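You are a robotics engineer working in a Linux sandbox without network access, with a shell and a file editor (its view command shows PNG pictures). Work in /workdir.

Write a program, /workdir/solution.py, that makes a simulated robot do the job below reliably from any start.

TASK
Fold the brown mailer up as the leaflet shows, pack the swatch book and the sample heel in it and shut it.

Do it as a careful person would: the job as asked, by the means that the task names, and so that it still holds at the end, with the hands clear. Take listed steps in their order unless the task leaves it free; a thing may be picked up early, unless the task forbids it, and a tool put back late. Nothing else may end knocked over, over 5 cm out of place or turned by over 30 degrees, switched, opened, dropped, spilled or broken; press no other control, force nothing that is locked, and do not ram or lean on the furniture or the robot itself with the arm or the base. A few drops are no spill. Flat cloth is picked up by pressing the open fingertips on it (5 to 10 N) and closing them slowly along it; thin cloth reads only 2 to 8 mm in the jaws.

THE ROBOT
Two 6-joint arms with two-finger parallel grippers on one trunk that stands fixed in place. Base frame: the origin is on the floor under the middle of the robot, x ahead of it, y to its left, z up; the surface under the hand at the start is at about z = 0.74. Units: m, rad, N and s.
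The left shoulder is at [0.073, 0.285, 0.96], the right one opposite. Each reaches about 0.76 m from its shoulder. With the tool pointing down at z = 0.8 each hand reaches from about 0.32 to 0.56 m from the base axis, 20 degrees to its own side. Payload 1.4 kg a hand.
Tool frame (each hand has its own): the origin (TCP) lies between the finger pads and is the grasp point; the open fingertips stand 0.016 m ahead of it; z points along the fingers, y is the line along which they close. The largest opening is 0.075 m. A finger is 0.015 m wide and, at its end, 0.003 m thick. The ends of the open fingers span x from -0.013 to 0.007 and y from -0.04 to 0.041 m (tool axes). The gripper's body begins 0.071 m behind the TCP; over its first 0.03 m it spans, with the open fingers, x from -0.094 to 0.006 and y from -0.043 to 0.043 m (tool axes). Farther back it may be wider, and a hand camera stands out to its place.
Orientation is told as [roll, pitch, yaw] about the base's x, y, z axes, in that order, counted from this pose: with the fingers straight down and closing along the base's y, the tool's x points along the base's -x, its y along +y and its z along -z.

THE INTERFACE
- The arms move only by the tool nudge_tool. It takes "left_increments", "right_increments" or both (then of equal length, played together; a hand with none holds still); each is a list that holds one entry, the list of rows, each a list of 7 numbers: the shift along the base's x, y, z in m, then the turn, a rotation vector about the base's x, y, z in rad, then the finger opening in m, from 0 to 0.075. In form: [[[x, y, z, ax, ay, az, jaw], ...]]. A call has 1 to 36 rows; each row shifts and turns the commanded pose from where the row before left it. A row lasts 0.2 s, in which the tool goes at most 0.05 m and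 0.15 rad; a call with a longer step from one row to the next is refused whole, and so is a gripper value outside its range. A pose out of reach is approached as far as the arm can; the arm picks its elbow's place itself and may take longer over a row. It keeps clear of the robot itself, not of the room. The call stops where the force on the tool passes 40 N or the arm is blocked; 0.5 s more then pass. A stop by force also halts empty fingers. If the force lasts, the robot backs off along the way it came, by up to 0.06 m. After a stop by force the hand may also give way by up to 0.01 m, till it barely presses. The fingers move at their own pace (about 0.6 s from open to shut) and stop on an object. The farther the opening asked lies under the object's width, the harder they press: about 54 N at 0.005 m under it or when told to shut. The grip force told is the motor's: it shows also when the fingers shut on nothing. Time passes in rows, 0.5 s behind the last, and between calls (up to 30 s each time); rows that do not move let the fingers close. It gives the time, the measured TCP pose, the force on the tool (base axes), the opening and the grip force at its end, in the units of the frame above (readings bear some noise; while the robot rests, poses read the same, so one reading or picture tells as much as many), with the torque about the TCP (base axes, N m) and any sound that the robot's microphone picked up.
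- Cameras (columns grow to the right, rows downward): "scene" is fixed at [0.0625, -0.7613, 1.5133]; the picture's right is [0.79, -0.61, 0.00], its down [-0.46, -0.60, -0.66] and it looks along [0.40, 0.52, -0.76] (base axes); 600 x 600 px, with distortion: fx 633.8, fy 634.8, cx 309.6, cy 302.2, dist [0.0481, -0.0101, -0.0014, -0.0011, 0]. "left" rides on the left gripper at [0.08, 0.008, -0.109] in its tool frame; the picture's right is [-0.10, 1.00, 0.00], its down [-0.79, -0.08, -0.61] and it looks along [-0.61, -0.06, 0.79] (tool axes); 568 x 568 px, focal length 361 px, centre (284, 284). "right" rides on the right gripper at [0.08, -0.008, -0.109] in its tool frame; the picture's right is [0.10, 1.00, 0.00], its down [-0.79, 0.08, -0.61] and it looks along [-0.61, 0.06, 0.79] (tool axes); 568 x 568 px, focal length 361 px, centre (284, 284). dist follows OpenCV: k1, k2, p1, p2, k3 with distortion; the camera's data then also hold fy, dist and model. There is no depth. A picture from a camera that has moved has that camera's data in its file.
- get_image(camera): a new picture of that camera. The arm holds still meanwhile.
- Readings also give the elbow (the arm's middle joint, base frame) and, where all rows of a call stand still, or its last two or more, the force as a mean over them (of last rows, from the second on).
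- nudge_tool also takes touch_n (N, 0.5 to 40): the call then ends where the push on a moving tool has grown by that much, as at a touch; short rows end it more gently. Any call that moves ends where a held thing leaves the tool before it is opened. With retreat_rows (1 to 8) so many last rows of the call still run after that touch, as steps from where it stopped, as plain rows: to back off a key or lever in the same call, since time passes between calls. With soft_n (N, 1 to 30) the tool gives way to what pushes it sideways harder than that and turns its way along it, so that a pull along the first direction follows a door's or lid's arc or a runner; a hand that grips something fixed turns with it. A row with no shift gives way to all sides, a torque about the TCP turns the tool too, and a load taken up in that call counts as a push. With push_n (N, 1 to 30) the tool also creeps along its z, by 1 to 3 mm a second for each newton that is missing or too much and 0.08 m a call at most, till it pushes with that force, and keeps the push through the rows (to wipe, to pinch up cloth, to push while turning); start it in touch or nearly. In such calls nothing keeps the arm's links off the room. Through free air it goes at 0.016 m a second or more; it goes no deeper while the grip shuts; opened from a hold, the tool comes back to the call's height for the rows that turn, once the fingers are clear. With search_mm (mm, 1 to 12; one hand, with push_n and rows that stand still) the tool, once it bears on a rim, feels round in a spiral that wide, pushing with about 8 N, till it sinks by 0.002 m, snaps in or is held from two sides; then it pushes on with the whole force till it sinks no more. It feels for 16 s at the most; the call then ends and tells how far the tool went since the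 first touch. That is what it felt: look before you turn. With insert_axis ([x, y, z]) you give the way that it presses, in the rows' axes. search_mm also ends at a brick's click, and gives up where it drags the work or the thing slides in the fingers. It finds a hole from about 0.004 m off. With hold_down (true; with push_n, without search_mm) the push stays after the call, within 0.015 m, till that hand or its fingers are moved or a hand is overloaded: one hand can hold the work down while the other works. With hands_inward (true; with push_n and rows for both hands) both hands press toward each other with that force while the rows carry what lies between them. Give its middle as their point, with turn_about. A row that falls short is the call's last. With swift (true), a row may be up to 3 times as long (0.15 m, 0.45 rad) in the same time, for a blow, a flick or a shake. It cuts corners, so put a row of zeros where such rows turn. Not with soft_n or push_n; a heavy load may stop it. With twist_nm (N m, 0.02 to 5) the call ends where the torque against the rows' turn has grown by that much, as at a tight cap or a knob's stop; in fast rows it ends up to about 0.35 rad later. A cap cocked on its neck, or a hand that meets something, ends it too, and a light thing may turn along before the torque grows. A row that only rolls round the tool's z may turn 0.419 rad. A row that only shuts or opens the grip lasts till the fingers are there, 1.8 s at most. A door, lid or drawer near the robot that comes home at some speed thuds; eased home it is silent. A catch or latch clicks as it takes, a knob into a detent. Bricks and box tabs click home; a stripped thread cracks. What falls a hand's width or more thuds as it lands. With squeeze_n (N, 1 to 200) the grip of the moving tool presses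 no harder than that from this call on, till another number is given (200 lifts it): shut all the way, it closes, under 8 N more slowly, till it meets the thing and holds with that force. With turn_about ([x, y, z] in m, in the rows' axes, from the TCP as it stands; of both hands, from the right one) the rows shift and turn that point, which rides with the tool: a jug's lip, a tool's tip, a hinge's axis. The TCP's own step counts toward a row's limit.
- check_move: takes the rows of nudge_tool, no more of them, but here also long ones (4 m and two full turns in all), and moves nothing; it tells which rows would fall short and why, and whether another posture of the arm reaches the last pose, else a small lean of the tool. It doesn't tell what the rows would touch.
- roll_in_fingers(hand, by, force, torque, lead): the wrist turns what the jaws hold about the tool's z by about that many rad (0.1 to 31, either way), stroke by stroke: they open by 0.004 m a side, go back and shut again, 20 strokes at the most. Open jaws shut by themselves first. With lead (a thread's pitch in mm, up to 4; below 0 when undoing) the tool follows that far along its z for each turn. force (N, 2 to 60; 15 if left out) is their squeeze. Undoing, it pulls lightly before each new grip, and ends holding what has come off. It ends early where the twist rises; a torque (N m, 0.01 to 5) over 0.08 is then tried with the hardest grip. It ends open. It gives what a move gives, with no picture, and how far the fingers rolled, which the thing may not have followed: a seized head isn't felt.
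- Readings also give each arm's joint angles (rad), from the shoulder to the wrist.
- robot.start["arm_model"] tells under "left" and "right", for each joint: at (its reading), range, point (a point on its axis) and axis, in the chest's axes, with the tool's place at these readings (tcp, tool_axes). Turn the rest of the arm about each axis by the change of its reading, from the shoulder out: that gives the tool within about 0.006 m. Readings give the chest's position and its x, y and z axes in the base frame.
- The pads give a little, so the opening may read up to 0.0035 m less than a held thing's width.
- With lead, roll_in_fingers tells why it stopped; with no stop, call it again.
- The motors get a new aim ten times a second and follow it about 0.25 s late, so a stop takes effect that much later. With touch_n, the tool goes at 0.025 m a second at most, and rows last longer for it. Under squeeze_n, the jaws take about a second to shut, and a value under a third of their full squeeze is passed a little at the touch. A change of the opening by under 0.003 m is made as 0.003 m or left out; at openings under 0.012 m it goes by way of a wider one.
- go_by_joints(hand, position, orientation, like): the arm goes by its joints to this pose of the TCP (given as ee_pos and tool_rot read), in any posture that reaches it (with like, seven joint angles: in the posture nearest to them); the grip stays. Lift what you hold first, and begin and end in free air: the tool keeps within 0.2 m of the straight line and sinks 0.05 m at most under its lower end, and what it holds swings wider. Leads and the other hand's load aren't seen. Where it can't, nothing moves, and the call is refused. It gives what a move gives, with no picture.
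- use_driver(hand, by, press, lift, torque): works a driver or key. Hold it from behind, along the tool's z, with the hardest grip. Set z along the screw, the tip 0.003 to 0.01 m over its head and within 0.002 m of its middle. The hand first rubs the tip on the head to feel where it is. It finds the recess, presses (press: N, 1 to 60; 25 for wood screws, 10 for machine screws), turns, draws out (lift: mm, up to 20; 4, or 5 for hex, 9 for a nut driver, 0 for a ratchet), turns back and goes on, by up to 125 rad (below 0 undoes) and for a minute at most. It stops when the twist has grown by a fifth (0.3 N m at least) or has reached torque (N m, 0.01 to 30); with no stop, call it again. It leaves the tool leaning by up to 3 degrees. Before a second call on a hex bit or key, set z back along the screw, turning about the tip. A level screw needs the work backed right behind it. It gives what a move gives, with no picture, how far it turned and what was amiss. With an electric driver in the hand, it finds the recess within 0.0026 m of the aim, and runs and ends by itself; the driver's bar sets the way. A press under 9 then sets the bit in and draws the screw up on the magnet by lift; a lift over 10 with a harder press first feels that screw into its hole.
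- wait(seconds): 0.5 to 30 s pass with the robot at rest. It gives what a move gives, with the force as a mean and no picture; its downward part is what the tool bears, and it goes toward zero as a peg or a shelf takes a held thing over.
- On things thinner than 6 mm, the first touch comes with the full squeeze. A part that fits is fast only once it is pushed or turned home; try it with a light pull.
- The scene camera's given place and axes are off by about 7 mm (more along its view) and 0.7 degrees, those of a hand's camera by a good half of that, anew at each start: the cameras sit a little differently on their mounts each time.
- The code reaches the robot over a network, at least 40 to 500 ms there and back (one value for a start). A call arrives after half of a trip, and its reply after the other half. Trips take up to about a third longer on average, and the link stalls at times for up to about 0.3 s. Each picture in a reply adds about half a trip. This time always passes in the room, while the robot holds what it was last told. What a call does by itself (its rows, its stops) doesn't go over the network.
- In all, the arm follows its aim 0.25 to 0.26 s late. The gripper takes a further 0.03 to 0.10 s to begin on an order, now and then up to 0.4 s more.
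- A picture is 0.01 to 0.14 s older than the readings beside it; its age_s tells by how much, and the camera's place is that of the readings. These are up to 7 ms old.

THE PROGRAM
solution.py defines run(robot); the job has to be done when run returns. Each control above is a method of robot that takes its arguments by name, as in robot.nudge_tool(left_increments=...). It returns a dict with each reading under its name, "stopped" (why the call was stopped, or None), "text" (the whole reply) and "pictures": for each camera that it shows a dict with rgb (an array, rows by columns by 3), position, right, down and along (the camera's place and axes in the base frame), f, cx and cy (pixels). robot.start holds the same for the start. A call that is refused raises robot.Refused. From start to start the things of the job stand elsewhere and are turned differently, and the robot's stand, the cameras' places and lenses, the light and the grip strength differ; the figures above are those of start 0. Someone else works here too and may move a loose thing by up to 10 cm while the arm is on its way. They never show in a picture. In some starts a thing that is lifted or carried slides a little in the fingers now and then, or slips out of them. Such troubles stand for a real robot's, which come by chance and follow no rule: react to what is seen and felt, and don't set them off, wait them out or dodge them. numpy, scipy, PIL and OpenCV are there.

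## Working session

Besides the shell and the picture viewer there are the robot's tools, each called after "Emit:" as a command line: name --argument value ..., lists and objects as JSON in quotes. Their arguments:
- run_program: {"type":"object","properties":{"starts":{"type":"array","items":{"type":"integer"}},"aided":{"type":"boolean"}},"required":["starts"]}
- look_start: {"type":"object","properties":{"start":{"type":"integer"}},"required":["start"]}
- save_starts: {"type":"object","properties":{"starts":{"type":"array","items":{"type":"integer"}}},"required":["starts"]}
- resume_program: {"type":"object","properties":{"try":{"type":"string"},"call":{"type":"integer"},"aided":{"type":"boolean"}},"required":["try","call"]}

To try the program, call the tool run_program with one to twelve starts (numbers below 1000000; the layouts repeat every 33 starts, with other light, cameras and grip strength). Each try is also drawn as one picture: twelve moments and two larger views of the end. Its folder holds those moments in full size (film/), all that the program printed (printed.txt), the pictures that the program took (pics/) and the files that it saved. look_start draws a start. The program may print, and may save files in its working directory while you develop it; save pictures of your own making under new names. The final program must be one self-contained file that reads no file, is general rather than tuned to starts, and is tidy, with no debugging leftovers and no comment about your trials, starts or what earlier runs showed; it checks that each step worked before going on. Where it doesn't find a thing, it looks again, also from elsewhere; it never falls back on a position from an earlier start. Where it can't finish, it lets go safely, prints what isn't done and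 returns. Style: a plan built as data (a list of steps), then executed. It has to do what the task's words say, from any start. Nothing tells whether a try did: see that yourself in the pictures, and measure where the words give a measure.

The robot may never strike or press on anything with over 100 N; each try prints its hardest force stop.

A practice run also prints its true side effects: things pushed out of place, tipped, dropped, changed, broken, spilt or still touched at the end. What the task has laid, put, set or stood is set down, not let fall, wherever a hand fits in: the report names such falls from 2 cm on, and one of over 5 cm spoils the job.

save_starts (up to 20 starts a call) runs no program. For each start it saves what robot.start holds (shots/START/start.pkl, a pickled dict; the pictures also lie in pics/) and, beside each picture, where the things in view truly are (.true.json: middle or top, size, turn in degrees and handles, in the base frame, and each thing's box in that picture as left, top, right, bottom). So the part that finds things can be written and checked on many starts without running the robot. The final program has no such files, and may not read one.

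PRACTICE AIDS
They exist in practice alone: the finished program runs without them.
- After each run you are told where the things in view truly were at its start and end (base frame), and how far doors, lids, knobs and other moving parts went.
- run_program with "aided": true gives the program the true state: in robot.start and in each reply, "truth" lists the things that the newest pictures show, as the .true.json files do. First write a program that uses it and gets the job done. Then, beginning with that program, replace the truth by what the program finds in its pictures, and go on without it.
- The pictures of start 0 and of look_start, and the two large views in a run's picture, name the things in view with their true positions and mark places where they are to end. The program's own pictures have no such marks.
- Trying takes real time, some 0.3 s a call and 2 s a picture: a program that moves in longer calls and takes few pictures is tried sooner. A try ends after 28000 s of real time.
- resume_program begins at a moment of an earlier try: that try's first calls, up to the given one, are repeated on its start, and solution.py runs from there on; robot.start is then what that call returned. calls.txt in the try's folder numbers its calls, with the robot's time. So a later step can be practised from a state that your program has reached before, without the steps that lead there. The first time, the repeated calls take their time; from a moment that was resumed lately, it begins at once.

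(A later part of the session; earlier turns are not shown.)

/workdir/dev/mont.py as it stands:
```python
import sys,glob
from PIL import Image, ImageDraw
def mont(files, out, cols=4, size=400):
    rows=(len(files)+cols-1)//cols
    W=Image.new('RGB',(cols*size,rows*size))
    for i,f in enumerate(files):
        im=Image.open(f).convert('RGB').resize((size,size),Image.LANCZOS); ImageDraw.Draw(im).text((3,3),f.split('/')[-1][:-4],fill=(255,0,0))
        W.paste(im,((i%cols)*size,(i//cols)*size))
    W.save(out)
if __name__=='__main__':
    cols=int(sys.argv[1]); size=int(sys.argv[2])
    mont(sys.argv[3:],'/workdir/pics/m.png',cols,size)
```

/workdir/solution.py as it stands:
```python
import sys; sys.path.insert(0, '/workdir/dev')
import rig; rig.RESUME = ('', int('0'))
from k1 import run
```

```bash
cd /workdir/dev && for f in i3 i4 i5 j1 j2 j4 j5 j6; do echo "#### $f"; cat $f.py; done
```

```text
#### i3
from i2 import *
import g4
U0 = g4.U0 = -8
LEAN = 35
ROLL = ((90, 35, 50, 42, 0, 2.5),) + ROLL[1:]
def corner(r, th, f=0, up=0, rr=61, over=0):
    ga = max(th / 2, th - 22)
    return r.pose((-12, 170 + rr * cs(th) + 3, rr * sn(th) - over), (0.0, 0.08, -1), (-1, 0, 0), 0.0, (0, -f * cs(ga), up - f * sn(ga)))
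def lift(r, th, f=2.5):
    ps = 26; return fing(r, inner_pt(th, ps, 42, 6), (33, 30 * th / 90, 0), f * nrm(th + ps))
def roll(r, th, ps, rho, s, fa, fb):
    return r.span(outer_pt(th, rho, 2), inner_pt(th, ps, s, 2), (-1, 0, 0), fa * nrm(th), fb * nrm(th + ps), lean=rad(LEAN))
def clamp(r, z, jaw, fz=0): return r.pose((U0, min(106 - jaw * 500, 100), z), (np.tan(rad(LEAN)), 0, -1), (-1, 0, 0), jaw, (0, 0, -fz))
def touchup(g, r, rep):
    o = (33, 4, 0); P = lambda t, f, w=80: wall(r, 1, t, 100, w, o, f)
    g.travel({r.h: [P(65, 0, 230)]}); g.move({r.h: [P(65, 0)]}); g.move({r.h: [P(80, 1), P(95, 1.5)]}, v=0.012, hold=5); rep('touch')
    g.move({r.h: [P(80, 0), P(72, 0), P(74, 0, 200)]}, v=0.02, hold=1); rep('rel')
def strip(g, r, rep, hl, th):
    h = r.h; n = h.name[0].upper(); H = lambda f: grip_key(hl, th, 0, 20, F=(0, -f, 0))
    g.travel({h: [corner(r, 0, rr=85, over=-60)]}); g.go(h, *corner(r, 0, rr=85, over=-12), v=0.015, hold=1)
    land(g, h); h.dz += r.tip()[2] / 1000
    g.move({h: [corner(r, 0, 0, -2, 85), corner(r, 0, 0, -2, 61), corner(r, 0, 11, -2)], hl.h: [H(0), H(0), H(5)]}, v=0.005, hold=1); rep('slid')
    g.move({h: [corner(r, a, 11, 1) for a in (8, 16, 26, 38, 50)]}, v=0.003, hold=1); rep('lifted')
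    g.move({h: [corner(r, 40, 0, 0, 63), corner(r, 20, 0, 0, 85)], hl.h: [H(0)]}, v=0.012); g.expect(**{'inner' + n: 25})
    g.travel({h: [fing(r, (U0, 262, 25), (35, 0, 0))]})
    g.move({h: [fing(r, (U0, 245, 5), (33, 0, 0)), fing(r, (U0, 214, 4), (33, 0, 0)), lift(r, 0, 1)]}, v=0.012, hold=1); rep('under')
    g.expect(**{'inner' + n: 25, 'outer' + n: 90})
    g.move({h: [lift(r, t) for t in range(15, 91, 15)]}, v=0.012, hold=1); rep(90)
    g.expect(**{'inner' + n: 90, 'top' + n: 90})
    for k in ROLL: g.move({h: [roll(r, *k)]}, v=0.01, w=0.1, hold=2); rep(k[1])
    g.move({h: [clamp(r, 32, 0.042, 2)]}, v=0.008, hold=1); rep('down')
    g.move({h: [clamp(r, 28, 0.025, 1)]}, v=0.004, hold=2); rep('25')
    rr = g.move({h: [clamp(r, 28, 0.0, 1)]}, v=0.004, hold=4); rep('shut'); print(h.gap, {k: v for k, v in rr.items() if 'sound' in k or 'hear' in k})
    g.move({h: [clamp(r, 28, 0.025)]}, hold=3); rep('open')
    P = clamp(r, 28, 0.025); g.move({h: [(P[0] - 0.08 * P[1][:, 2], P[1], 0.025)]}, v=0.02, hold=1); rep('up')
def run(robot):
    g = Rig(robot); L, R = g.L, g.R; all_ears(g)
    r = Side(g, L); rep = reporter(g, r); touchup(g, r, rep); g.travel({L: [fing(r, (20, 270, 90), (40, 10, 0))]})
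    T = Side(g, R, (0.465, 0), 0); g.move({R: [grip_key(Side(g, R, (0.42, 0), 0), 85, 0, 1), grip_key(T, 87, 0, 1), grip_key(T, 87, 0, 20)]}, v=0.012, hold=1); g.expect((0.46, 0))
    r = Side(g, L); rep = reporter(g, r); strip(g, r, rep, T, 87); g.pic('left'); g.pic('right')
#### i4
from i3 import *
def palm(r, z, jaw, fz=0, u=10, lean=40): return r.pose((u, min(106 - jaw * 500, 100), z), (np.tan(rad(lean)), 0, -1), (-1, 0, 0), jaw, (0, 0, -fz), back=85)
def lift2(r, th, f=2.5):
    t = np.clip((th - 20) / 70, 0, 1)
    return fing(r, inner_pt(th, 26, 40, 5), (33 - 5 * t, 33 * th / 90, 0), f * nrm(th + 26), 0.052 * t, (0, 0, 1))
def strip2(g, r, rep, hl, th):
    h = r.h; n = h.name[0].upper(); H = lambda f: grip_key(hl, th, 0, 20, F=(0, -f, 0))
    g.travel({h: [corner(r, 0, rr=85, over=-60)]}); g.go(h, *corner(r, 0, rr=85, over=-12), v=0.015, hold=1)
    land(g, h); h.dz += r.tip()[2] / 1000
    g.move({h: [corner(r, 0, 0, -2, 85), corner(r, 0, 0, -2, 61), corner(r, 0, 11, -2)], hl.h: [H(0), H(0), H(5)]}, v=0.005, hold=1)
    g.move({h: [corner(r, a, 11, 1) for a in (8, 16, 26, 38, 52)]}, v=0.003, hold=6); rep('lifted')
    g.move({h: [corner(r, 40, 0, 0, 63), corner(r, 20, 0, 0, 85)], hl.h: [H(0)]}, v=0.012); g.expect(**{'inner' + n: 25})
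    g.travel({h: [fing(r, (U0, 262, 25), (35, 0, 0))]})
    g.move({h: [fing(r, (U0, 245, 5), (33, 0, 0)), fing(r, (U0, 214, 4), (33, 0, 0)), lift2(r, 0, 1)]}, v=0.012, hold=1); rep('under')
    g.expect(**{'inner' + n: 25, 'outer' + n: 90})
    g.move({h: [lift2(r, t) for t in range(15, 91, 15)]}, v=0.012, hold=1); rep(90)
    g.expect(**{'inner' + n: 90, 'top' + n: 90})
    for k in ((90, 40, 48, 40, 0, 2.5),) + ROLL[1:]: g.move({h: [roll(r, *k)]}, v=0.01, w=0.1, hold=1); rep(k[1])
    g.move({h: [clamp(r, 32, 0.042, 2), clamp(r, 24, 0.026, 1), palm(r, 17, 0.026)]}, v=0.006, hold=10); rep('down')
    g.move({h: [palm(r, 17, 0.0)]}, hold=4, squeeze_n=40); rep('shut'); print(h.gap)
    g.move({h: [palm(r, 12, 0.0, 16)]}, v=0.008, hold=4, squeeze_n=8); rep('press'); print(h.gap, h.grip)
    home(g, r, rep)
def home(g, r, rep):
    h = r.h; g.move({h: [palm(r, 12, 0.03, 10), palm(r, 12, 0.03, 20)]}, v=0.008, hold=15, squeeze_n=200); rep('home')
    g.move({h: [palm(r, 20, 0.03), palm(r, 95, 0.03, u=-30)]}, v=0.015, hold=1); rep('up'); print(g.last['text'][-150:] if 'click' in g.last['text'] else '')
def run(robot):
    g = Rig(robot); L, R = g.L, g.R; r = Side(g, L); rep = reporter(g, r); g.expect(front=90, back=90, fear=88, bear=88, outerL=90, topL=90, innerL=90)
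    home(g, r, rep); g.travel({L: [fing(r, (-60, 230, 130), (70, 30, 0))]}); park(g, L)
    T = Side(g, R, (0.465, 0), 0); ungrip(g, T, 87); park(g, R); g.pic('left')
    T = grip(g, L, 90, (0.467, 0)); g.pic('left'); r = Side(g, R); rep = reporter(g, r); rep('held')
    strip2(g, r, rep, T, 90); g.travel({R: [fing(r, (-60, 230, 130), (70, 30, 0))]}); park(g, R); g.pic('left'); g.pic('scene')
#### i5
from i4 import *
def strip3(g, r, rep, hl, th):
    h = r.h; n = h.name[0].upper(); H = lambda f: grip_key(hl, th, 0, 20, F=(0, -f, 0))
    g.travel({h: [corner(r, 0, rr=85, over=-60)]}); g.go(h, *corner(r, 0, rr=85, over=-12), v=0.015, hold=1)
    land(g, h); h.dz += r.tip()[2] / 1000
    g.move({h: [corner(r, 0, 0, -2, 85), corner(r, 0, 0, -2, 61), corner(r, 0, 11, -2)], hl.h: [H(0), H(0), H(5)]}, v=0.005, hold=1)
    g.move({h: [corner(r, a, 11, 1) for a in (8, 16, 26, 38, 52)]}, v=0.003, hold=6); rep('lifted')
    g.move({h: [corner(r, 40, 0, 0, 63), corner(r, 20, 0, 0, 85)], hl.h: [H(0)]}, v=0.012); g.expect(**{'inner' + n: 25})
    g.travel({h: [fing(r, (U0, 262, 25), (35, 0, 0))]})
    g.move({h: [fing(r, (U0, 245, 5), (33, 0, 0)), fing(r, (U0, 214, 4), (33, 0, 0)), lift2(r, 0, 1)]}, v=0.012, hold=1); rep('under')
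    g.expect(**{'inner' + n: 25, 'outer' + n: 90})
    g.move({h: [lift2(r, t) for t in range(15, 91, 15)]}, v=0.012, hold=1); rep(90)
    g.expect(**{'inner' + n: 90, 'top' + n: 90})
    for k in ((90, 40, 48, 40, 0, 2.5),) + ROLL[1:]: g.move({h: [roll(r, *k)]}, v=0.01, w=0.1, hold=1); rep(k[1])
    g.move({h: [clamp(r, 32, 0.042, 2), clamp(r, 24, 0.026, 1), palm(r, 17, 0.026)]}, v=0.006, hold=10); rep('down')
    g.move({h: [palm(r, 17, 0.0)]}, hold=4, squeeze_n=40); rep('shut'); print(h.gap)
    home(g, r, rep)
def run(robot):
    g = Rig(robot); L, R = g.L, g.R; r = Side(g, R); rep = reporter(g, r); g.expect(front=90, back=90, fear=88, bear=88, outerL=90, topL=90, innerL=90)
    T = Side(g, L, (0.467, 0), 0); o = (35, 40, 0)
    g.travel({R: [fing(r, (10, 170, 140), o)]}); g.move({R: [fing(r, (35, 130, 118), o)]}); g.pic('right')
    g.move({R: [fing(r, (75, 130, 118), o, (2, 0, 0))]}, v=0.012, hold=2); rep(75)
    g.move({R: [fing(r, (105, 122, 115), o, (4, 0, 0))]}, v=0.012, hold=10); rep(105)
    g.move({R: [fing(r, (35, 130, 118), o), fing(r, (10, 200, 120), o)]}, v=0.02, hold=1); rep('rel')
    strip3(g, r, rep, T, 90); g.travel({R: [fing(r, (-60, 230, 130), (70, 30, 0))]}); park(g, R); g.pic('left'); g.pic('scene'); rep('end')
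#### j1
from i5 import *
def pack(g, h, name, width, w, lean=30):
    b = g.truth[name]; c = np.array(b['centre']); a = rad((b['yaw'] + 90) % 180 - 90); e = np.array([np.cos(a), np.sin(a), 0])
    R = frame(e * sn(lean) - Z * cs(lean), -e); p = np.array([c[0], c[1], 0.74 + 0.007]); P = lambda up, j: (tcp(p + up * Z, R), R, j)
    g.travel({h: [P(0.07, 0.075)]}); g.move({h: [P(0.025, 0.075)]}); g.move({h: [P(0, 0.075)]}, v=0.012, hold=1); print('at', tip_of(h) - p)
    g.go(h, jaw=0.0, hold=4, squeeze_n=20); print(name, h.gap)
    S = Side(g, h); Q = lambda z, j, u=2: S.pose((u, w, z), (sn(lean), 0, -cs(lean)), (-1, 0, 0), j); gap = h.gap
    g.move({h: [P(0.11, 0)]}); g.travel({h: [Q(110, 0, -45)]}); g.move({h: [Q(95, 0, -4), Q(35, 0, 0)]}, v=0.02); g.move({h: [Q(9, 0)]}, v=0.008, hold=2); print(S.tip(), S.force(), g.truth[name]['centre'])
    g.go(h, jaw=gap + 0.01, hold=3, squeeze_n=200); g.move({h: [Q(40, gap + 0.01, -8), Q(110, gap + 0.01, -30)]}, v=0.02); park(g, h); print(g.truth[name]['centre'], g.truth[name]['yaw'], mailer(g))
def run(robot):
    g = Rig(robot); L, R = g.L, g.R; r = Side(g, R); rep = reporter(g, r); g.expect(front=90, back=90, fear=88, bear=88, outer=90, top=90, inner=90)
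    T = Side(g, L, (0.467, 0), 0)
    if g.fake: g.go(L, *grip_key(T, 90))
    g.travel({R: [fing(r, (-60, 230, 130), (70, 30, 0)), palm(r, 95, 0.03, u=-30)]}); g.move({R: [palm(r, 30, 0.03, u=15)]}, v=0.02); g.pic('scene')
    for f in (15, 22, 28): g.move({R: [palm(r, 12, 0.03, f, u=20)]}, v=0.008, hold=10); rep(f)
    g.move({R: [palm(r, 20, 0.03, u=15), palm(r, 95, 0.03, u=-30)]}, v=0.015, hold=1); rep('up')
    g.travel({R: [fing(r, (-60, 230, 130), (70, 30, 0))]}); park(g, R); ungrip(g, T, 90); park(g, L); g.pic('right'); g.pic('left')
    pack(g, R, 'sample heel', 56, 28); pack(g, L, 'swatch book', 44, 37); g.pic('scene'); g.pic('left'); rep('packed')
#### j2
from j1 import *
GZ[:] = 42, 50, 0.9; SKIP[0] = ('lbe', 'lfe', 'liw', 'low', 'lwt', 'rbe', 'rfe', 'riw', 'row', 'rwt')
def lidax(lam): return np.array([-sn(lam), 0, cs(lam)]), np.array([-cs(lam), 0, -sn(lam)])
HINGE = np.array([65, 0, 64.5]); W = np.array([0, 1., 0])
def flap_key(r, ph, s=22, jaw=0.0, out=0, lam=0, b=22, w=64, up=-1):
    e = lidax(lam + ph)[0]; d = -cs(s) * W - sn(s) * e
    return r.pose(HINGE + 124 * lidax(lam)[0] + b * e + w * W - out * d, d, up * e, jaw)
WING = np.array([(-30, 30, 15, 0), (160, 30, 20, 0)])
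def wing_key(r, ph, f=0, off=5, l=42, z=124, back=0):
    a = cs(ph) * W + sn(ph) * np.array([-1, 0, 0]); n = -sn(ph) * W + cs(ph) * np.array([-1, 0, 0]); o = [np.interp(ph, WING[:, 0], WING[:, i]) for i in (1, 2, 3)]
    return fing(r, np.array([65, 92, z]) + l * a - off * n - back * axes(*o)[0], o, f * n)
def straddle(r, lam, ph, fa=0, fb=0, oa=4, ob=4, out=0, a=25, b=30, s=28, w=52):
    (e, n), (e2, n2) = lidax(lam), lidax(lam + ph); d = axes(s, np.interp(lam, (0, 60), (0, 9)), 0)[0]
    A = HINGE + (124 - a) * e - oa * n; B = HINGE + 124 * e + b * e2 - ob * n2; dw = (B - A) @ d / -d[1] / 2
    A = A + (w - dw) * W - out * d; B = B + (w + dw) * W - out * d; x = np.cross(B - A, d); x = x * np.sign(x @ (n + n2))
    R = frame(r.M @ d, r.M @ x); c = r.W((A + B) / 2); jaw = min(0.075, np.linalg.norm(B - A) / 1000)
    return Key((*loadw(r.h, tcp(c, R), R, [(r.W(A), r.M @ (fa * n)), (r.W(B), r.M @ (fb * n2))]), jaw), (tcp(c, R), R, jaw))
def away(g, r): g.travel({r.h: [fing(r, (-40, 250, 170), (55, 25, 0))]}); park(g, r.h)
def flap(g, r, rep):
    h = r.h; g.travel({h: [flap_key(r, 0, jaw=0.05, out=70)]}); g.move({h: [flap_key(r, 0, jaw=0.05)]}, v=0.02); g.move({h: [flap_key(r, 0, jaw=0.015), flap_key(r, 0)]}, hold=3); rep('pinch'); print(h.gap)
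    for A in ((15, 30, 45), (60, 75, 90)): g.move({h: [flap_key(r, p) for p in A]}, hold=2); rep(A[-1]); print(h.gap)
    g.move({h: [flap_key(r, 102, lam=-10)]}, hold=20); rep(102)
    g.move({h: [flap_key(r, 80), flap_key(r, 58)]}, hold=1); g.move({h: [flap_key(r, 58, jaw=0.03)]}, hold=2); g.move({h: [flap_key(r, 58, jaw=0.03, out=60)]}, hold=1); rep('rel'); g.expect(flap=55)
def wing(g, r, rep, top=150):
    h = r.h; g.travel({h: [wing_key(r, 0, off=30, back=70)]}); g.move({h: [wing_key(r, 0, off=30)]}, v=0.02)
    for A in ((0, 15, 30, 45), (60, 80, 100), (125, top)): g.move({h: [wing_key(r, p, 3) for p in A]}, v=0.012, hold=1); rep(A[-1])
    wait(g, 6); rep('dwelt')
    g.move({h: [wing_key(r, 125), wing_key(r, 100), wing_key(r, 80, off=12), wing_key(r, 80, off=12, back=60)]}, v=0.02, hold=1); rep('rel'); g.expect(**{'wing' + h.name[0].upper(): 88})
def run(robot):
    g = Rig(robot); L, R = g.L, g.R; g.expect(front=90, back=90, fear=88, bear=88, outer=90, top=90, inner=90)
    T = grip(g, L, 90, (0.467, 0)); g.pic('left'); g.pic('scene'); r = Side(g, R); rep = reporter(g, r); rep('held')
    flap(g, r, rep); g.travel({R: [flap_key(r, 40, jaw=0.01, out=120)]}); wing(g, r, rep); away(g, r); ungrip(g, T, 90); park(g, L); g.pic('left')
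    T = grip(g, R, 90, (0.467, 0)); g.pic('right'); r = Side(g, L); rep = reporter(g, r); wing(g, r, rep); away(g, r); ungrip(g, T, 90); park(g, R); g.pic('right'); g.pic('left'); rep('end')
#### j4
from j2 import *
def track(g, h, keys, rep=None, gain=0.8, lim=8, **kw):
    dq = getattr(h, 'dq', np.zeros(6))
    for i, k in enumerate(keys):
        p, R = h.chain.fk(h.chain.ik(k[0], k[1])[0] + dq); g.move({h: [Key((p, R, k[2]), k.nom)]}, **dict(dict(v=0.012, hold=1), **kw))
        e = h.chain.ik(*k.nom[:2])[0] - h.chain.ik(h.p, h.R)[0]; m = lim * np.array([.45, .45, .35, .25, .2, .06]) / KJ
        dq = np.clip(dq + gain * e, -m, m)
        if rep: rep((i, ((h.p - k.nom[0]) * 1000).round().astype(int)))
    h.dq = dq
def backstop(g, l):
    o = (33, 0, 0); h = l.h; P = lambda u, w, z, f=0: fing(l, (u, w, z), o, (0, 0, -f))
    g.travel({h: [fing(l, (-20, 260, 130), (55, 15, 0)), P(70, 190, 90)]}); g.move({h: [P(88, 130, 45), P(88, 25, 25)]}, v=0.025); g.move({h: [P(76, 25, 8), P(76, 25, 2), P(76, 25, 2, 8)]}, v=0.01, hold=1)
    l.up = [P(76, 25, 2), P(88, 25, 25), P(88, 130, 45), P(70, 190, 90), fing(l, (-20, 260, 130), (55, 15, 0))]
def close(g, r, rep):
    h = r.h; S = lambda *a, **k: straddle(r, *a, **dict(dict(w=45), **k))
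    g.travel({h: [fing(r, (-20, 250, 220), (45, 15, 0)), S(0, 55, oa=12, ob=10, b=36, out=80)]}); g.move({h: [S(0, 55, oa=12, ob=10, b=36)]}, v=0.015, hold=1); rep('at')
    track(g, h, [S(*k, a=29, b=b, oa=3.5, ob=3.5) for *k, b in ((0, 70, 0, 3, 36), (2, 85, 0, 5, 36), (4, 100, 1, 6, 36), (6, 113, 3, 7, 36), (8, 125, 5, 7, 36), (20, 125, 6, 6, 35), (32, 123, 5, 5, 34), (44, 121, 5, 5, 32), (55, 119, 4, 4, 30), (64, 118, 4, 4, 28), (72, 116, 4, 4, 26))], rep)
    g.move({h: [S(75, 103, 3, 0, a=29, ob=6, b=18), S(76, 100, 3, 0, ob=22, b=18)]}, v=0.008, hold=2); rep('open')
    g.move({h: [S(84, 95, 4, 0, ob=25, b=22)]}, v=0.008, hold=2); rep(84)
    g.move({h: [S(90, 90, 8, 0, ob=25, b=24)]}, v=0.008, hold=2); rep(90)
    g.move({h: [S(88, 90, ob=25, b=24, out=90)]}, v=0.015, hold=2); rep('off')
def run(robot):
    g = Rig(robot); L, R = g.L, g.R; g.expect(front=90, back=90, fear=88, bear=88, outer=90, top=90, inner=90, wing=88, flap=53)
    SKIP[0] += ('bw', 'fw')
    T = grip(g, R, 90, (0.415, 0), f=3); g.expect((0.415, 0)); ungrip(g, T, 90); park(g, R); g.pic('left'); l = Side(g, L); backstop(g, l); g.pic('right'); print(l.tip(), g.n)
    r = Side(g, R); rep = reporter(g, r); close(g, r, rep); g.expect(lid=90, flap=90); park(g, R); g.move({L: l.up}, v=0.02); park(g, L); wait(g, 10); g.pic('right'); g.pic('left'); rep('end')
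#### j5
from j4 import *
KEYS = ((0, 57, 0, 1.5, 46, 12), (8, 63, 0, 2, 46, 12), (14, 75, 0, 2.8, 45, 10), (18, 90, 0, 3.5, 44, 8), (24, 103, 1, 4.2, 42, 5), (32, 112, 2, 4.6, 41, 4), (42, 115, 2.2, 4.6, 40, 4), (52, 115, 2.2, 4.6, 39, 4), (61, 114, 2.2, 4.8, 36, 4), (69, 112, 2.2, 5, 32, 4))
def close(g, r, rep):
    h = r.h; S = lambda *a, **k: straddle(r, *a, **dict(dict(w=45), **k))
    g.travel({h: [fing(r, (-20, 250, 220), (45, 15, 0)), S(0, 55, oa=12, ob=10, a=20, b=44, out=80)]}); g.move({h: [S(0, 55, oa=12, ob=10, a=20, b=44)]}, v=0.015, hold=1); rep('at')
    track(g, h, [S(lam, ph, fa, fb, a=np.interp(ph, (60, 110), (18, 27)), b=b, oa=oa, ob=3.5) for lam, ph, fa, fb, b, oa in KEYS], rep, lim=5)
    g.pic('scene')
    g.move({h: [S(73, 103, 3, 0, a=27, ob=10, b=24), S(76, 100, 3, 0, ob=22, b=20)]}, v=0.008, hold=2); rep('open')
    g.move({h: [S(84, 95, 5, 0, ob=25, b=22)]}, v=0.008, hold=2); rep(84)
    g.move({h: [S(90, 90, 9, 0, ob=25, b=24)]}, v=0.008, hold=10); rep(90)
    g.move({h: [S(86, 90, ob=25, b=24), S(86, 90, ob=25, b=24, out=90)]}, v=0.015, hold=2); rep('off')
def run(robot):
    g = Rig(robot); L, R = g.L, g.R; g.expect(front=90, back=90, fear=88, bear=88, outer=90, top=90, inner=90, wing=88, flap=53)
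    SKIP[0] += ('llw', 'rlw')
    l = Side(g, L); P = lambda u, w, z, f=0: fing(l, (u, w, z), (33, 0, 0), (0, 0, -f))
    if g.fake: g.go(L, *P(76, 25, 2, 8))
    l.up = [P(76, 25, 2), P(88, 25, 25), P(88, 130, 45), P(70, 190, 90), fing(l, (-20, 260, 130), (55, 15, 0))]
    r = Side(g, R); rep = reporter(g, r); close(g, r, rep); g.expect(lid=90, flap=90); park(g, R); g.move({L: l.up}, v=0.02); park(g, L); wait(g, 10); g.pic('right'); g.pic('left'); rep('end')
#### j6
from j5 import *
def run(robot):
    g = Rig(robot); L, R = g.L, g.R; g.expect(front=90, back=90, fear=88, bear=88, outer=90, top=90, inner=90, wing=88, flap=103, lid=69)
    r = Side(g, R); rep = reporter(g, r); P = lambda lam, f=0, up=0: r.pose(HINGE + 100 * lidax(lam)[0] - (2 + up) * lidax(lam)[1] + [0, 0, 0], (0, -0.3, -1), (-1, 0, 0), 0, f * lidax(lam)[1])
    g.travel({R: [P(69, up=40)]}); g.move({R: [P(69, up=5)]}, v=0.012, hold=1); rep('at')
    for lam, f in ((76, 3), (84, 4), (90, 5), (90, 10)): g.move({R: [P(lam, f)]}, v=0.008, hold=3); rep(lam)
    wait(g, 5); g.move({R: [P(90), P(85, up=60)]}, v=0.012, hold=1); rep('off'); wait(g, 20); rep('later'); park(g, R); g.pic('right'); g.pic('scene'); rep('end')
```

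```bash
cd /workdir/dev && for f in col blank fake; do echo "#### $f"; cat $f.py; done; cat ../use.sh ../last.sh
```

```text
#### col
"""convex-part model of the arms, for planning only"""
from kin import *
import os, json, itertools
X0 = dict(tipx=-.01, tipy=.003, bx=-.085, by=.03, bz=-.052, cx=.007, fz=-.071, fr=.004,
          ox0=-.094, ox1=.006, oy=.043, oz0=-.071, oz1=-.101, orad=.004,
          mr=.03, mz=-.15, camx=.095, camz=-.12, camr=.022, sr=.01,
          j5a=.06, j5b=-.06, j5r=.03, j5z=-.17, wy=.03, wr=.035, eo=.07, fo=0., far=.04, lr=.03, uar=.04,
          tx=.12, tz=.93, tz0=.8)
X = json.load(open('/workdir/dev/col.json')) if os.path.exists('/workdir/dev/col.json') else dict(X0)
def links(C, q):
    p, R, P, A = C.fk(q, True); n = A[1]; pl = lambda Y: Y - n * ((Y - P[0]) @ n)
    return dict(p=p, R=R, S=pl(P[1]), E=pl(P[2]), W=pl(P[3]), n=n, a5=A[4])
def parts(K, jaw, x=None):
    """K: dict of arrays with a leading sample axis -> vertices (n, parts, 12, 3), radii"""
    x = x or X; j = np.asarray(jaw) / 2; o = 0 * j
    def T(pts): return K['p'][:, None] + np.einsum('nij,nkj->nki', K['R'], np.stack([np.stack([a + o, b + o, c + o], -1) for a, b, c in pts], 1))
    L = []
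    for g in (1, -1):
        L.append((T([(a, g * (j + b), z) for z, xa, yb in ((.016, x['tipx'], x['tipy']), (x['bz'], x['bx'], x['by']), (x['fz'], x['bx'], x['by'])) for a in (xa, x['cx']) for b in (0, yb)]), x['fr']))
    L.append((T(list(itertools.product((x['ox0'], x['ox1']), (x['oy'], -x['oy']), (x['oz0'], x['oz1'])))), x['orad']))
    L.append((T([(-.044, 0, -.11), (-.044, 0, x['mz'])]), x['mr']))
    L.append((T([(x['camx'], 0, x['camz'])]), x['camr'])); L.append((T([(x['camx'], 0, x['camz']), (-.044, 0, -.13)]), x['sr']))
    c5 = T([(-.044, 0, x['j5z'])])[:, 0]; W, E, n = K['W'], K['E'], K['n']; f = (W - E) / np.linalg.norm(W - E, axis=1)[:, None]; up = np.cross(f, n)
    S = lambda *a: np.stack(a, 1)
    L += [(S(c5 - K['a5'] * x['j5a'], c5 - K['a5'] * x['j5b']), x['j5r']), (S(W + n * x['wy'], W - n * x['wy']), x['wr']), (S(E + up * x['eo'], W + up * x['fo']), x['far']),
          (S(W, c5 - K['a5'] * x['j5a']), x['lr']), (S(K['S'], E), x['uar'])]
    return np.stack([v[:, np.arange(12) % v.shape[1]] for v, r in L], 1), np.array([r for v, r in L])
def gilbert(A, B, it=40):
    """distance between the hulls of A and B, (m, k, 3) each"""
    i = np.arange(len(A)); v = A.mean(1) - B.mean(1); best = np.zeros(len(A))
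    for _ in range(it):
        w = A[i, np.einsum('mkj,mj->mk', A, v).argmin(1)] - B[i, np.einsum('mkj,mj->mk', B, v).argmax(1)]
        best = np.maximum(best, (w * v).sum(1) / (np.linalg.norm(v, axis=1) + 1e-12))
        d = w - v; v = v + d * np.clip(-(v * d).sum(1) / ((d * d).sum(1) + 1e-15), 0, 1)[:, None]
    return (np.linalg.norm(v, axis=1) + best) / 2
def caps(C, q, jaw):
    V, r = parts({k: v[None] for k, v in links(C, q).items()}, np.array([jaw])); return V[0], r
def clearance(A, B, which=False):
    (a, r), (b, s) = A, B; i, j = np.divmod(np.arange(len(r) * len(s)), len(s))
    d = gilbert(a[i], b[j], 25) - r[i] - s[j]
    return (d.min(), i[d.argmin()], j[d.argmin()]) if which else d.min()
def trunk_box(x=None):
    x = x or X; return np.array(list(itertools.product((-.1, x['tx']), (-.45, .45), (x['tz0'], x['tz']))))
def trunk(A):
    a, r = A; return (gilbert(a[:8], np.repeat(trunk_box()[None], 8, 0), 40) - r[:8]).min()
#### blank
"""articulated blank (mm, mailer frame u,v,z) and the real gripper's hull"""
from kin import *
import col
def mirror(P): return P + [(u, -v) for u, v in P[::-1]]
# name: parent, hinge point, hinge axis (positive = fold up), outline
PANELS = {'base': (None, (0, 0), (1, 0), mirror([(-64, 103.5), (64, 103.5)])),
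          'front': ('base', (-64, 0), (0, 1), mirror([(-127, 99.4), (-64, 99.4)])),
          'back': ('base', (64, 0), (0, -1), mirror([(64, 99.4), (127.4, 99.4)])),
          'lid': ('back', (127.4, 0), (0, -1), mirror([(127.4, 92.6), (251.5, 92.6)])),
          'flap': ('lid', (251.5, 0), (0, -1), mirror([(251.5, 87.5), (290.2, 87.5), (301.4, 81.2), (307.6, 70)]))}
for n, s in (('L', 1), ('R', -1)):
    f = lambda P, k=1: [(k * u, s * v) for u, v in P]
    ear = [(67.5, 99.4), (125, 99.4), (122.6, 134.4), (108.9, 159.7), (71, 159.7), (67.5, 156.5)]
    PANELS.update({'fear' + n: ('front', (0, s * 99.4), (s, 0), f(ear, -1)), 'bear' + n: ('back', (0, s * 99.4), (s, 0), f(ear)),
                   'outer' + n: ('base', (0, s * 103.5), (s, 0), f([(-65.5, 103.5), (65.5, 103.5), (65.5, 166.6), (-65.5, 166.6)])),
                   'top' + n: ('outer' + n, (0, s * 166.6), (s, 0), f([(-61.5, 166.6), (61.5, 166.6), (61.3, 173.1), (-61.3, 173.1)])),
                   'inner' + n: ('top' + n, (0, s * 173.1), (s, 0), f([(-61.3, 173.1), (61.3, 173.1), (58.5, 233.7), (46.9, 233.7), (43.8, 236.5), (23.4, 236.5), (20.3, 233.7), (-20.3, 233.7), (-23.4, 236.5), (-43.8, 236.5), (-46.9, 233.7), (-58.5, 233.7)])),
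                   'wing' + n: ('lid', (0, s * 92.6), (s, 0), f([(127.5, 92.6), (244.4, 92.6), (225.5, 145.9), (181.7, 145.9), (161.6, 134.4), (144.7, 121.5), (135.1, 110)]))})
def frames(A):
    T = {}
    for n, (par, p, ax, _) in PANELS.items():
        if par is None: T[n] = (np.eye(3), np.zeros(3)); continue
        R = axis_rot(np.array([*ax, 0.]), np.radians(A.get(n, A.get(n[:-1], 0)))); p = np.array([*p, 1.5]); Rp, tp = T[par]
        T[n] = (Rp @ R, Rp @ (p - R @ p) + tp)
    return T
def polys(A):
    T = frames(A); return {n: np.array([(*q, 1.5) for q in v[3]]) @ T[n][0].T + T[n][1] for n, v in PANELS.items()}
def gripper(jaw, a5=None):
    j = jaw / 2; P = {}
    prof = [(16, -4, 3), (-4, -15, 7), (-24, -28, 15), (-39, -40, 22), (-52, -60, 28), (-71, -94, 28)]
    for g, n in ((1, '+'), (-1, '-')):
        for k, (a, b) in enumerate(((0, 2), (2, 4), (4, 5))):
            P['f%s%d' % (n, k)] = [(x, g * (j + y), z) for z, xa, yb in (prof[a], prof[b]) for x in (xa, 7) for y in (0, yb)]
    P['body'] = [(x, y, z) for x in (-94, 6) for y in (-43, 43) for z in (-71, -101)]
    P['motor'] = [(-44 + x, y, z) for x in (-42, 29) for y in (-29, 29) for z in (-101, -196)]
    P['cam'] = [(88 + x, y, -118 + z) for x in (-19, 19) for y in (-22, 22) for z in (-19, 19)]
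    P['arm'] = [(x, y, z) for x in (-20, 80) for y in (-8, 8) for z in (-112, -138)]
    if a5 is not None:
        n = np.cross(a5, [0, 0, 1]); c = np.array([-44, 0, -166.])
        P['j5'] = [c + a5 * l + n * y + np.array([0, 0, z]) for l in (30, 88) for y in (-30, 30) for z in (-30, 30)]
    return {k: np.array(v, float) for k, v in P.items()}
def gaps(S, pose, A, limit=15, skip=(), fingers=True):
    """distances (mm) under limit between gripper parts at an unloaded pose and panels / table"""
    p, R, jaw = getattr(pose, 'nom', pose); M = S.M @ np.diag([1, S.h.side, 1]); Rm = M.T @ R; pm = M.T @ (p - S.O) * 1000
    K = col.links(S.h.chain, S.h.chain.ik(p, R)[0]); c5 = p + R @ (-.044, 0, -.1663); a5 = K['a5'] * np.sign(K['a5'] @ np.cross(K['n'], K['W'] - c5)) * np.sign(K['n'][1])
    G = {k: v @ Rm.T + pm for k, v in gripper(jaw * 1000, R.T @ a5).items() if fingers or k[0] != 'f'}; B = polys(A)
    box = lambda a, b: np.maximum(a.min(0) - b.max(0), b.min(0) - a.max(0)).max()
    pairs = [(a, b) for a in G for b in B if b not in skip and box(G[a], B[b]) < limit + 2]; pad = lambda v: v[np.arange(12) % len(v)]
    d = col.gilbert(np.array([G[a] for a, b in pairs]), np.array([pad(B[b]) for a, b in pairs]), 60) - 1.5 if pairs else []
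    out = {}
    for (a, b), x in zip(pairs, d):
        k = (a[0] if a[0] == 'f' else a) + ':' + b
        if x < min(limit, out.get(k, 99)): out[k] = round(x)
    for a in ('body', 'motor', 'cam', 'j5'):
        if G[a][:, 2].min() < limit: out[a + ':table'] = round(G[a][:, 2].min())
    return out
NAMES = dict(front='front wall', back='back wall', lid='lid', flap='tuck flap')
for n, w in (('L', 'left '), ('R', 'right ')):
    NAMES.update({'fear' + n: w + 'front ear', 'bear' + n: w + 'back ear', 'outer' + n: w + 'outer wall', 'top' + n: w + 'wall top', 'inner' + n: w + 'inner wall', 'wing' + n: w + 'lid wing'})
def touch(S, pose, A, name):
    """how far (mm) the gripper is from a panel's outer face along its normal, and where (flat blank u, |v|)"""
    from scipy.spatial import ConvexHull
    import cv2
    p, R, jaw = getattr(pose, 'nom', pose); M = S.M @ np.diag([1, S.h.side, 1]); Rm = M.T @ R; pm = M.T @ (p - S.O) * 1000
    Rp, tp = frames(A)[name]; o = np.array(PANELS[name][3]); g = np.mgrid[o[:, 0].min():o[:, 0].max():1.5, o[:, 1].min():o[:, 1].max():1.5].reshape(2, -1).T
    g = g[[cv2.pointPolygonTest(o.astype(np.float32), tuple(map(float, x)), False) >= 0 for x in g]]; best = (999, None, None)
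    for k, v in gripper(jaw * 1000).items():
        E = ConvexHull((v @ Rm.T + pm - tp) @ Rp).equations; c = g @ E[:, :2].T + E[:, 3]; n = E[:, 2]
        with np.errstate(all='ignore'): t = -c / n
        hi = np.where(n > 1e-9, t, 1e9).min(1); lo = np.where(n < -1e-9, t, -1e9).max(1); ok = (hi > lo) & (np.where(abs(n) <= 1e-9, c, -1).max(1) < 0) & (lo < 0)
        if ok.any():
            i = np.where(ok, hi, -1e9).argmax()
            if -hi[i] < best[0]: best = (round(-hi[i]), round(abs(g[i, 0])), round(abs(g[i, 1])))
    return best
#### fake
"""dry run: python3 fake.py MODULE START [x y yawdeg]"""
from rig import *
import sys, importlib, os
class Fake:
    class Refused(Exception): pass
    def __init__(s, n, at=None):
        s.start = pickle.load(open(f'/workdir/shots/{n}/start.pkl', 'rb')); T = {}
        for c in ('scene', 'left', 'right'):
            for t in json.load(open(f'/workdir/shots/{n}/pics/000_{c}.true.json'))['things']: T[t['name']] = t
        if at: T['brown mailer'].update(centre=[at[0], at[1], 0.741], yaw=at[2] - 90)
        s.start['truth'] = list(T.values()); s.H = {n: Hand(n, s.start, s.start['arm_model'][n]) for n in ('left', 'right')}
    def reply(s):
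        r = dict(s.start, stopped=None, text=''); r.pop('arm_model')
        for n, h in s.H.items():
            p = h.cp.copy(); low = min((p + h.cR @ [0, k * h.jaw / 2, 0.016])[2] for k in (1, -1)); p[2] += max(0, 0.74 - low)
            h.q, e = h.chain.ik(p, h.cR, h.q)
            r.update({n + '_ee_pos': p, n + '_tool_rot': to_rpy(h.cR), n + '_joint angles': np.insert(h.q, 2, 0), n + '_finger_gap': h.jaw})
        return {k: v for k, v in r.items() if k in ('stopped', 'text', 'truth', 'pictures', 'clock') or k.startswith(('left_', 'right_'))}
    def nudge_tool(s, **k):
        for n, h in s.H.items():
            for w in k.get(n + '_increments', [[]])[0]:
                h.cp = h.cp + w[:3]; h.cR = rot(w[3:6]) @ h.cR; h.jaw = w[6]; h.q, e = h.chain.ik(h.cp, h.cR, h.q, 3)
        return s.reply()
    def get_image(s, camera): return s.reply()
    def wait(s, seconds): return s.reply()
if __name__ == '__main__':
    os.chdir('/tmp'); importlib.import_module(sys.argv[1]).run(Fake(int(sys.argv[2]), [float(x) for x in sys.argv[3:]]))
#!/bin/bash
# use.sh MODULE [TRY CALL]
cat > /workdir/solution.py <<EOT
import sys; sys.path.insert(0, '/workdir/dev')
import rig; rig.RESUME = ('$2', int('0$3'))
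from $1 import run
EOT
#!/bin/bash
# montage of the pictures of the newest run: cols size [skip]
cd /workdir; d=$(ls -d runs/* | tail -1); python3 dev/mont.py ${1:-4} ${2:-400} $(ls $d/pics/*.png | tail -n +${3:-4})
```

View /workdir/start0/pics/000_scene.png

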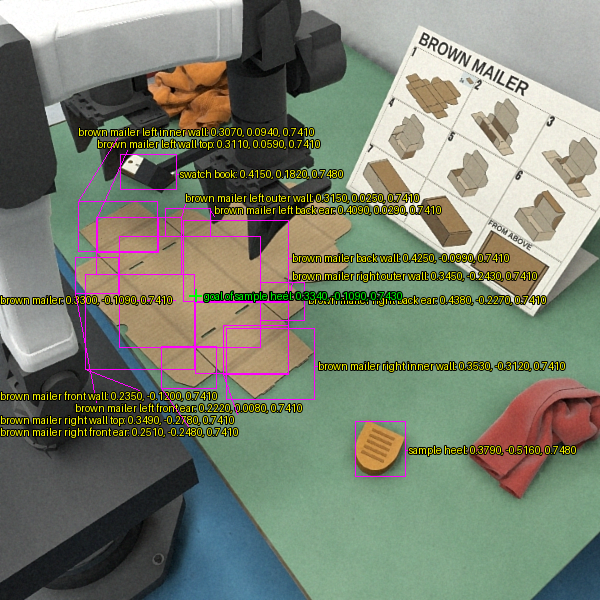

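```bash
cd /workdir && ls runs | tail -8; ls runs/073_start5; cat dev/k1.py; cat dev/vis.py | head -150; cat shots/5/pics/000_scene.true.json | head -c 2500
```

```text
069_start5
070_start5
071_start5
072_start5
073_start1
073_start12
073_start28
073_start5
calls.txt
film
film.png
log.pkl
pics
printed.txt
shots.pkl
solution.py
state.pkl
from sk import *
def run(robot):
    g = Rig(robot); rng = np.random.default_rng(1); O, U, V, P = truth_frame(g)
    g.travel({h: [([0.25, 0.45 * h.side, 1.0], R_DOWN, 0.0)] for h in (g.L, g.R)}); g.pic('scene')
    for h in (g.L, g.R):
        n = 0
        while n < 16:
            eye = np.array([rng.uniform(.2, .5), h.side * rng.uniform(-0.05, .3), rng.uniform(.92, 1.15)]); a = rng.uniform(-2.2, 2.2)
            p, R = look_pose(eye, P(rng.uniform(0, .12), 0, 0), [-np.cos(a), np.sin(a), 0]); q, e = h.chain.ik(p, R)
            if e or h.chain.margin(q) < 0.15 or p[2] < 0.83 or R[2, 2] > -0.3 or min(q[4], np.pi - q[4]) < 0.4: continue
            q0 = h.chain.ik(h.cp, h.cR)[0]; Q = [q0 + (q - q0) * t for t in np.linspace(0, 1, 8)]
            if min(col.trunk(col.caps(h.chain, x, 0)) for x in Q[1:]) < 0.02 or min(col.caps(h.chain, x, 0)[0][..., 2].min() for x in Q) < 0.79 or max(col.caps(h.chain, x, 0)[0][..., 0].max() for x in Q) > 0.6: continue
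            g.travel({h: [(p, R, 0.0 if n % 4 else 0.05)]}, hold=1); g.pic(h.name); g.shots[-1]['cmd'] = q; g.shots[-1]['from'] = q0; n += 1
        g.travel({h: [([0.25, 0.45 * h.side, 1.0], R_DOWN, 0.0)]})
    g.shots.append(dict(truth=g.truth, model=robot.start['arm_model'])); g.dump()
import numpy as np, cv2
from scipy.spatial import cKDTree
from kin import *
import blank
class View:
    def __init__(s, pic):
        s.eye = np.array(pic['position']); s.axes = np.array([pic['right'], pic['down'], pic['along']]); U, _, V = np.linalg.svd(s.axes); s.axes = U @ V
        s.f = np.array([pic['f'], pic.get('fy', pic['f'])]); s.c = np.array([pic['cx'], pic['cy']]) - 0.5; rgb = pic['rgb']
        if 'dist' in pic: rgb = cv2.undistort(rgb, np.array([[s.f[0], 0, s.c[0]], [0, s.f[1], s.c[1]], [0, 0, 1]]), np.array(pic['dist']))
        s.rgb = rgb; I = np.log(cv2.GaussianBlur(rgb.astype(np.float32), (0, 0), 1.0) + 4); red, yellow = I[..., 0] - I[..., 1], I[..., 1] - I[..., 2]
        t = (red < -0.12) & (yellow > 0.06)
        if t.sum() > 2000: red = red - 0.27 - np.median(red[t]); yellow = yellow + 0.17 - np.median(yellow[t])
        s.red, s.yellow, s.lum = red, yellow, I[..., 1]
        s.table = (red < -0.14) & (yellow > 0.07); s.card = (red > 0.03) & (yellow > 0.13) & (yellow < 0.6)
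        m = (red > -0.06).astype(np.uint8); y, x = np.nonzero((m > cv2.erode(m, cv2.getStructuringElement(cv2.MORPH_CROSS, (3, 3))))[5:-5, 5:-5]); y += 5; x += 5
        sm = cv2.GaussianBlur(red, (0, 0), 1.2); g = np.c_[sm[y, x + 1] - sm[y, x - 1], sm[y + 1, x] - sm[y - 1, x]]; n = -g / (np.linalg.norm(g, axis=1)[:, None] + 1e-9)
        P = np.c_[x, y].astype(float); at = lambda M, d: M[tuple(np.rint(P + d * n).astype(int).T[::-1])]
        ok = at(s.card, -2) & at(s.card, -4) & at(s.table, 3) & at(s.table, 4.5)
        slope = -(np.c_[red[y, x + 1] - red[y, x - 1], red[y + 1, x] - red[y - 1, x]] * n).sum(1) / 2
        P += n * np.clip((red[y, x] + 0.06) / np.maximum(slope, 0.02), 0, 1)[:, None] + 0.26 * n; s.P, s.N = P[ok][::2], n[ok][::2]
    def project(s, X, eye=None, axes=None):
        d = (X - (s.eye if eye is None else eye)) @ (s.axes if axes is None else axes).T
        return d[..., :2] / np.maximum(d[..., 2:], 0.01) * s.f + s.c
def samples(step=2):
    out = {}
    for n, (_, _, _, P) in blank.PANELS.items():
        P = np.array(P, float); Q = np.roll(P, -1, 0); pts = []
        for a, b in zip(P, Q):
            k = int(np.linalg.norm(b - a) / step) + 1
            pts += [[[*(a + (b - a) * (i + 0.5) / k), z], [*(a + (b - a) * (i + 0.6) / k), z]] for i in range(k) for z in (0, 3)]
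        out[n] = np.array(pts)
    return out
SAMPLES = samples()
def world(pose, A, pts):
    T = blank.frames(A); Rz = axis_rot((0, 0, 1), pose[2]); o = np.array([pose[0], pose[1], 0.74])
    return [(p @ T[n][0].T + T[n][1]) @ Rz.T / 1000 + o for n, p in pts.items()]
CORNERS = {n: np.array([(*p, z) for p in v[3] for z in (0, 3)], float) for n, v in blank.PANELS.items()}
def mask(v, pose, A, eye, axes):
    M = np.zeros(v.card.shape, np.uint8)
    for P in world(pose, A, CORNERS):
        p = np.rint(v.project(P, eye, axes) * 8).astype(np.int32); a, b = p[::2], p[1::2]
        for f in (a, b, *np.stack([a, b, np.roll(b, 1, 0), np.roll(a, 1, 0)], 1)): cv2.fillPoly(M, [np.ascontiguousarray(f)], 1, 8, 3)
    return M
def match(v, pose, A, eye, axes, reach):
    X = np.concatenate(world(pose, A, SAMPLES)); p = v.project(X, eye, axes); t = p[:, 1] - p[:, 0]; n = t[:, ::-1] * (1, -1) / (np.linalg.norm(t, axis=1)[:, None] + 1e-9); p = p[:, 0]
    M = mask(v, pose, A, eye, axes); H = len(M) - 1; at = lambda d: M[tuple(np.clip(np.rint(p + d * n), 0, H).astype(int).T[::-1])].astype(int)
    side = at(-1.6) - at(1.6); k = np.nonzero((side != 0) & (p > 0).all(1) & (p < H).all(1))[0]; n = n * side[:, None]
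    d, j = cKDTree(np.c_[p[k], 1.5 * reach * n[k]]).query(np.c_[v.P, 1.5 * reach * v.N], distance_upper_bound=reach); i = np.nonzero(d < reach)[0]; j = k[j[i]]
    return i, j, X[j, 0], n[j]
def pnp(v, pose, A={}, x=None):
    x = np.zeros(6) if x is None else x; cam = lambda x: (v.eye + x[:3], v.axes @ rot(x[3:]).T); sig = np.array([.03] * 3 + [.1] * 3)
    for reach in (50, 50, 40, 30, 20, 14, 10, 8, 6, 5, 4, 4):
        i, j, X, n = match(v, pose, A, *cam(x), reach); res = lambda x: ((v.project(X, *cam(x)) - v.P[i]) * n).sum(1)
        for _ in range(2):
            r = res(x); J = np.stack([(res(x + 1e-5 * e) - r) / 1e-5 for e in np.eye(6)], 1); w = 1 / (1 + (r / (reach / 6)) ** 2) / 10 / (reach / 6) ** 2
            H = (J.T * w) @ J + np.diag(sig ** -2); x = x - np.linalg.solve(H, (J.T * w) @ r + x / sig ** 2)
    return x, cam(x), res(x), H, (i, j, X, n)
def draw(v, pose, A, eye, axes):
    im = v.rgb.copy()
    for P in world(pose, A, CORNERS): cv2.polylines(im, [np.rint(v.project(P[1::2], eye, axes) * 8).astype(np.int32)], True, (255, 0, 0), 1, cv2.LINE_AA, 3)
    im[tuple(np.rint(v.P).astype(int).T[::-1])] = (0, 0, 255); return im
{"time_s": 0.0, "things": [{"name": "brown mailer", "centre": [0.395, -0.087, 0.741], "size": [0.206, 0.128, 0.003], "yaw": -88.0, "tilt": 0, "foot_top_z": [0.74, 0.743], "box": [283, 280, 379, 362]}, {"name": "swatch book", "centre": [0.324, 0.266, 0.748], "size": [0.1, 0.044, 0.017], "yaw": 124.0, "tilt": 0, "foot_top_z": [0.74, 0.757], "box": [296, 454, 352, 534]}, {"name": "brown mailer inside", "top": [0.399, -0.087, 0.743], "size": [0.162, 0.101], "yaw": -88.0}, {"name": "sample heel", "centre": [0.369, -0.461, 0.748], "size": [0.064, 0.056, 0.017], "yaw": 30.0, "tilt": 0, "foot_top_z": [0.74, 0.757], "box": [368, 194, 401, 215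]}, {"name": "brown mailer left front ear", "centre": [0.297, 0.039, 0.741], "handles": [[0.3, 0.062, 0.741]], "moves": "turns", "axis": [1.0, 0.03, 0.0], "pivot": [0.296, 0.01, 0.741], "now": -0.0, "shut_open": [90.0, 0.0], "box": [355, 360, 396, 394]}, {"name": "brown mailer left wall top", "centre": [0.39, 0.083, 0.741], "moves": "turns", "axis": [1.0, 0.03, 0.0], "pivot": [0.39, 0.079, 0.741], "now": 0.0, "shut_open": [90.0, 0.0], "box": [274, 376, 350, 393]}, {"name": "brown mailer left outer wall", "centre": [0.391, 0.048, 0.741], "moves": "turns", "axis": [1.0, 0.03, 0.0], "pivot": [0.392, 0.016, 0.741], "now": 0.0, "shut_open": [90.0, 0.0], "box": [272, 348, 359, 391]}, {"name": "brown mailer left inner wall", "centre": [0.389, 0.117, 0.741], "handles": [[0.388, 0.14, 0.741]], "moves": "turns", "axis": [1.0, 0.03, 0.0], "pivot": [0.39, 0.086, 0.741], "now": 0.0, "shut_open": [90.0, 0.0], "box": [264, 379, 350, 425]}, {"name": "brown mailer right front ear", "centre": [0.305, -0.218, 0.741], "handles": [[0.31, -0.241, 0.741]], "moves": "turns", "axis": [-1.0, -0.03, 0.0], "pivot": [0.302, -0.19, 0.741], "now": -0.0, "shut_open": [90.0, 0.0], "box": [381, 266, 412, 289]}, {"name": "brown mailer left back ear", "centre": [0.485, 0.045, 0.741], "handles": [[0.481, 0.068, 0.741]], "moves": "turns", "axis": [1.0, 0.03, 0.0], "pivot": [0.488, 0.016, 0.741], "now": 0.0, "shut_open": [90.0, 0.0], "box": [244, 341, 282, 372]}, {"name": "brown mailer right outer wall", "centre": [0.4, -0.222, 0.741], "moves": "turns", "axis": [-1.0, -0.03, 0.0], "pivot": [0.399, -0.19, 0.741], "now": 0.0, "shut_open": [90.0, 0.0], "box": [357, 261, 385, 283]}, {"name": "brown mailer right wall top", "centre": [0.401, -0.257, 0.741], "moves": "turns", "axis": [-1.0, -0.03, 0.0], "pivot": [0.401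, -0.253, 0.741], "now": 0.0, "shut_open": [90.0, 0.0],
```

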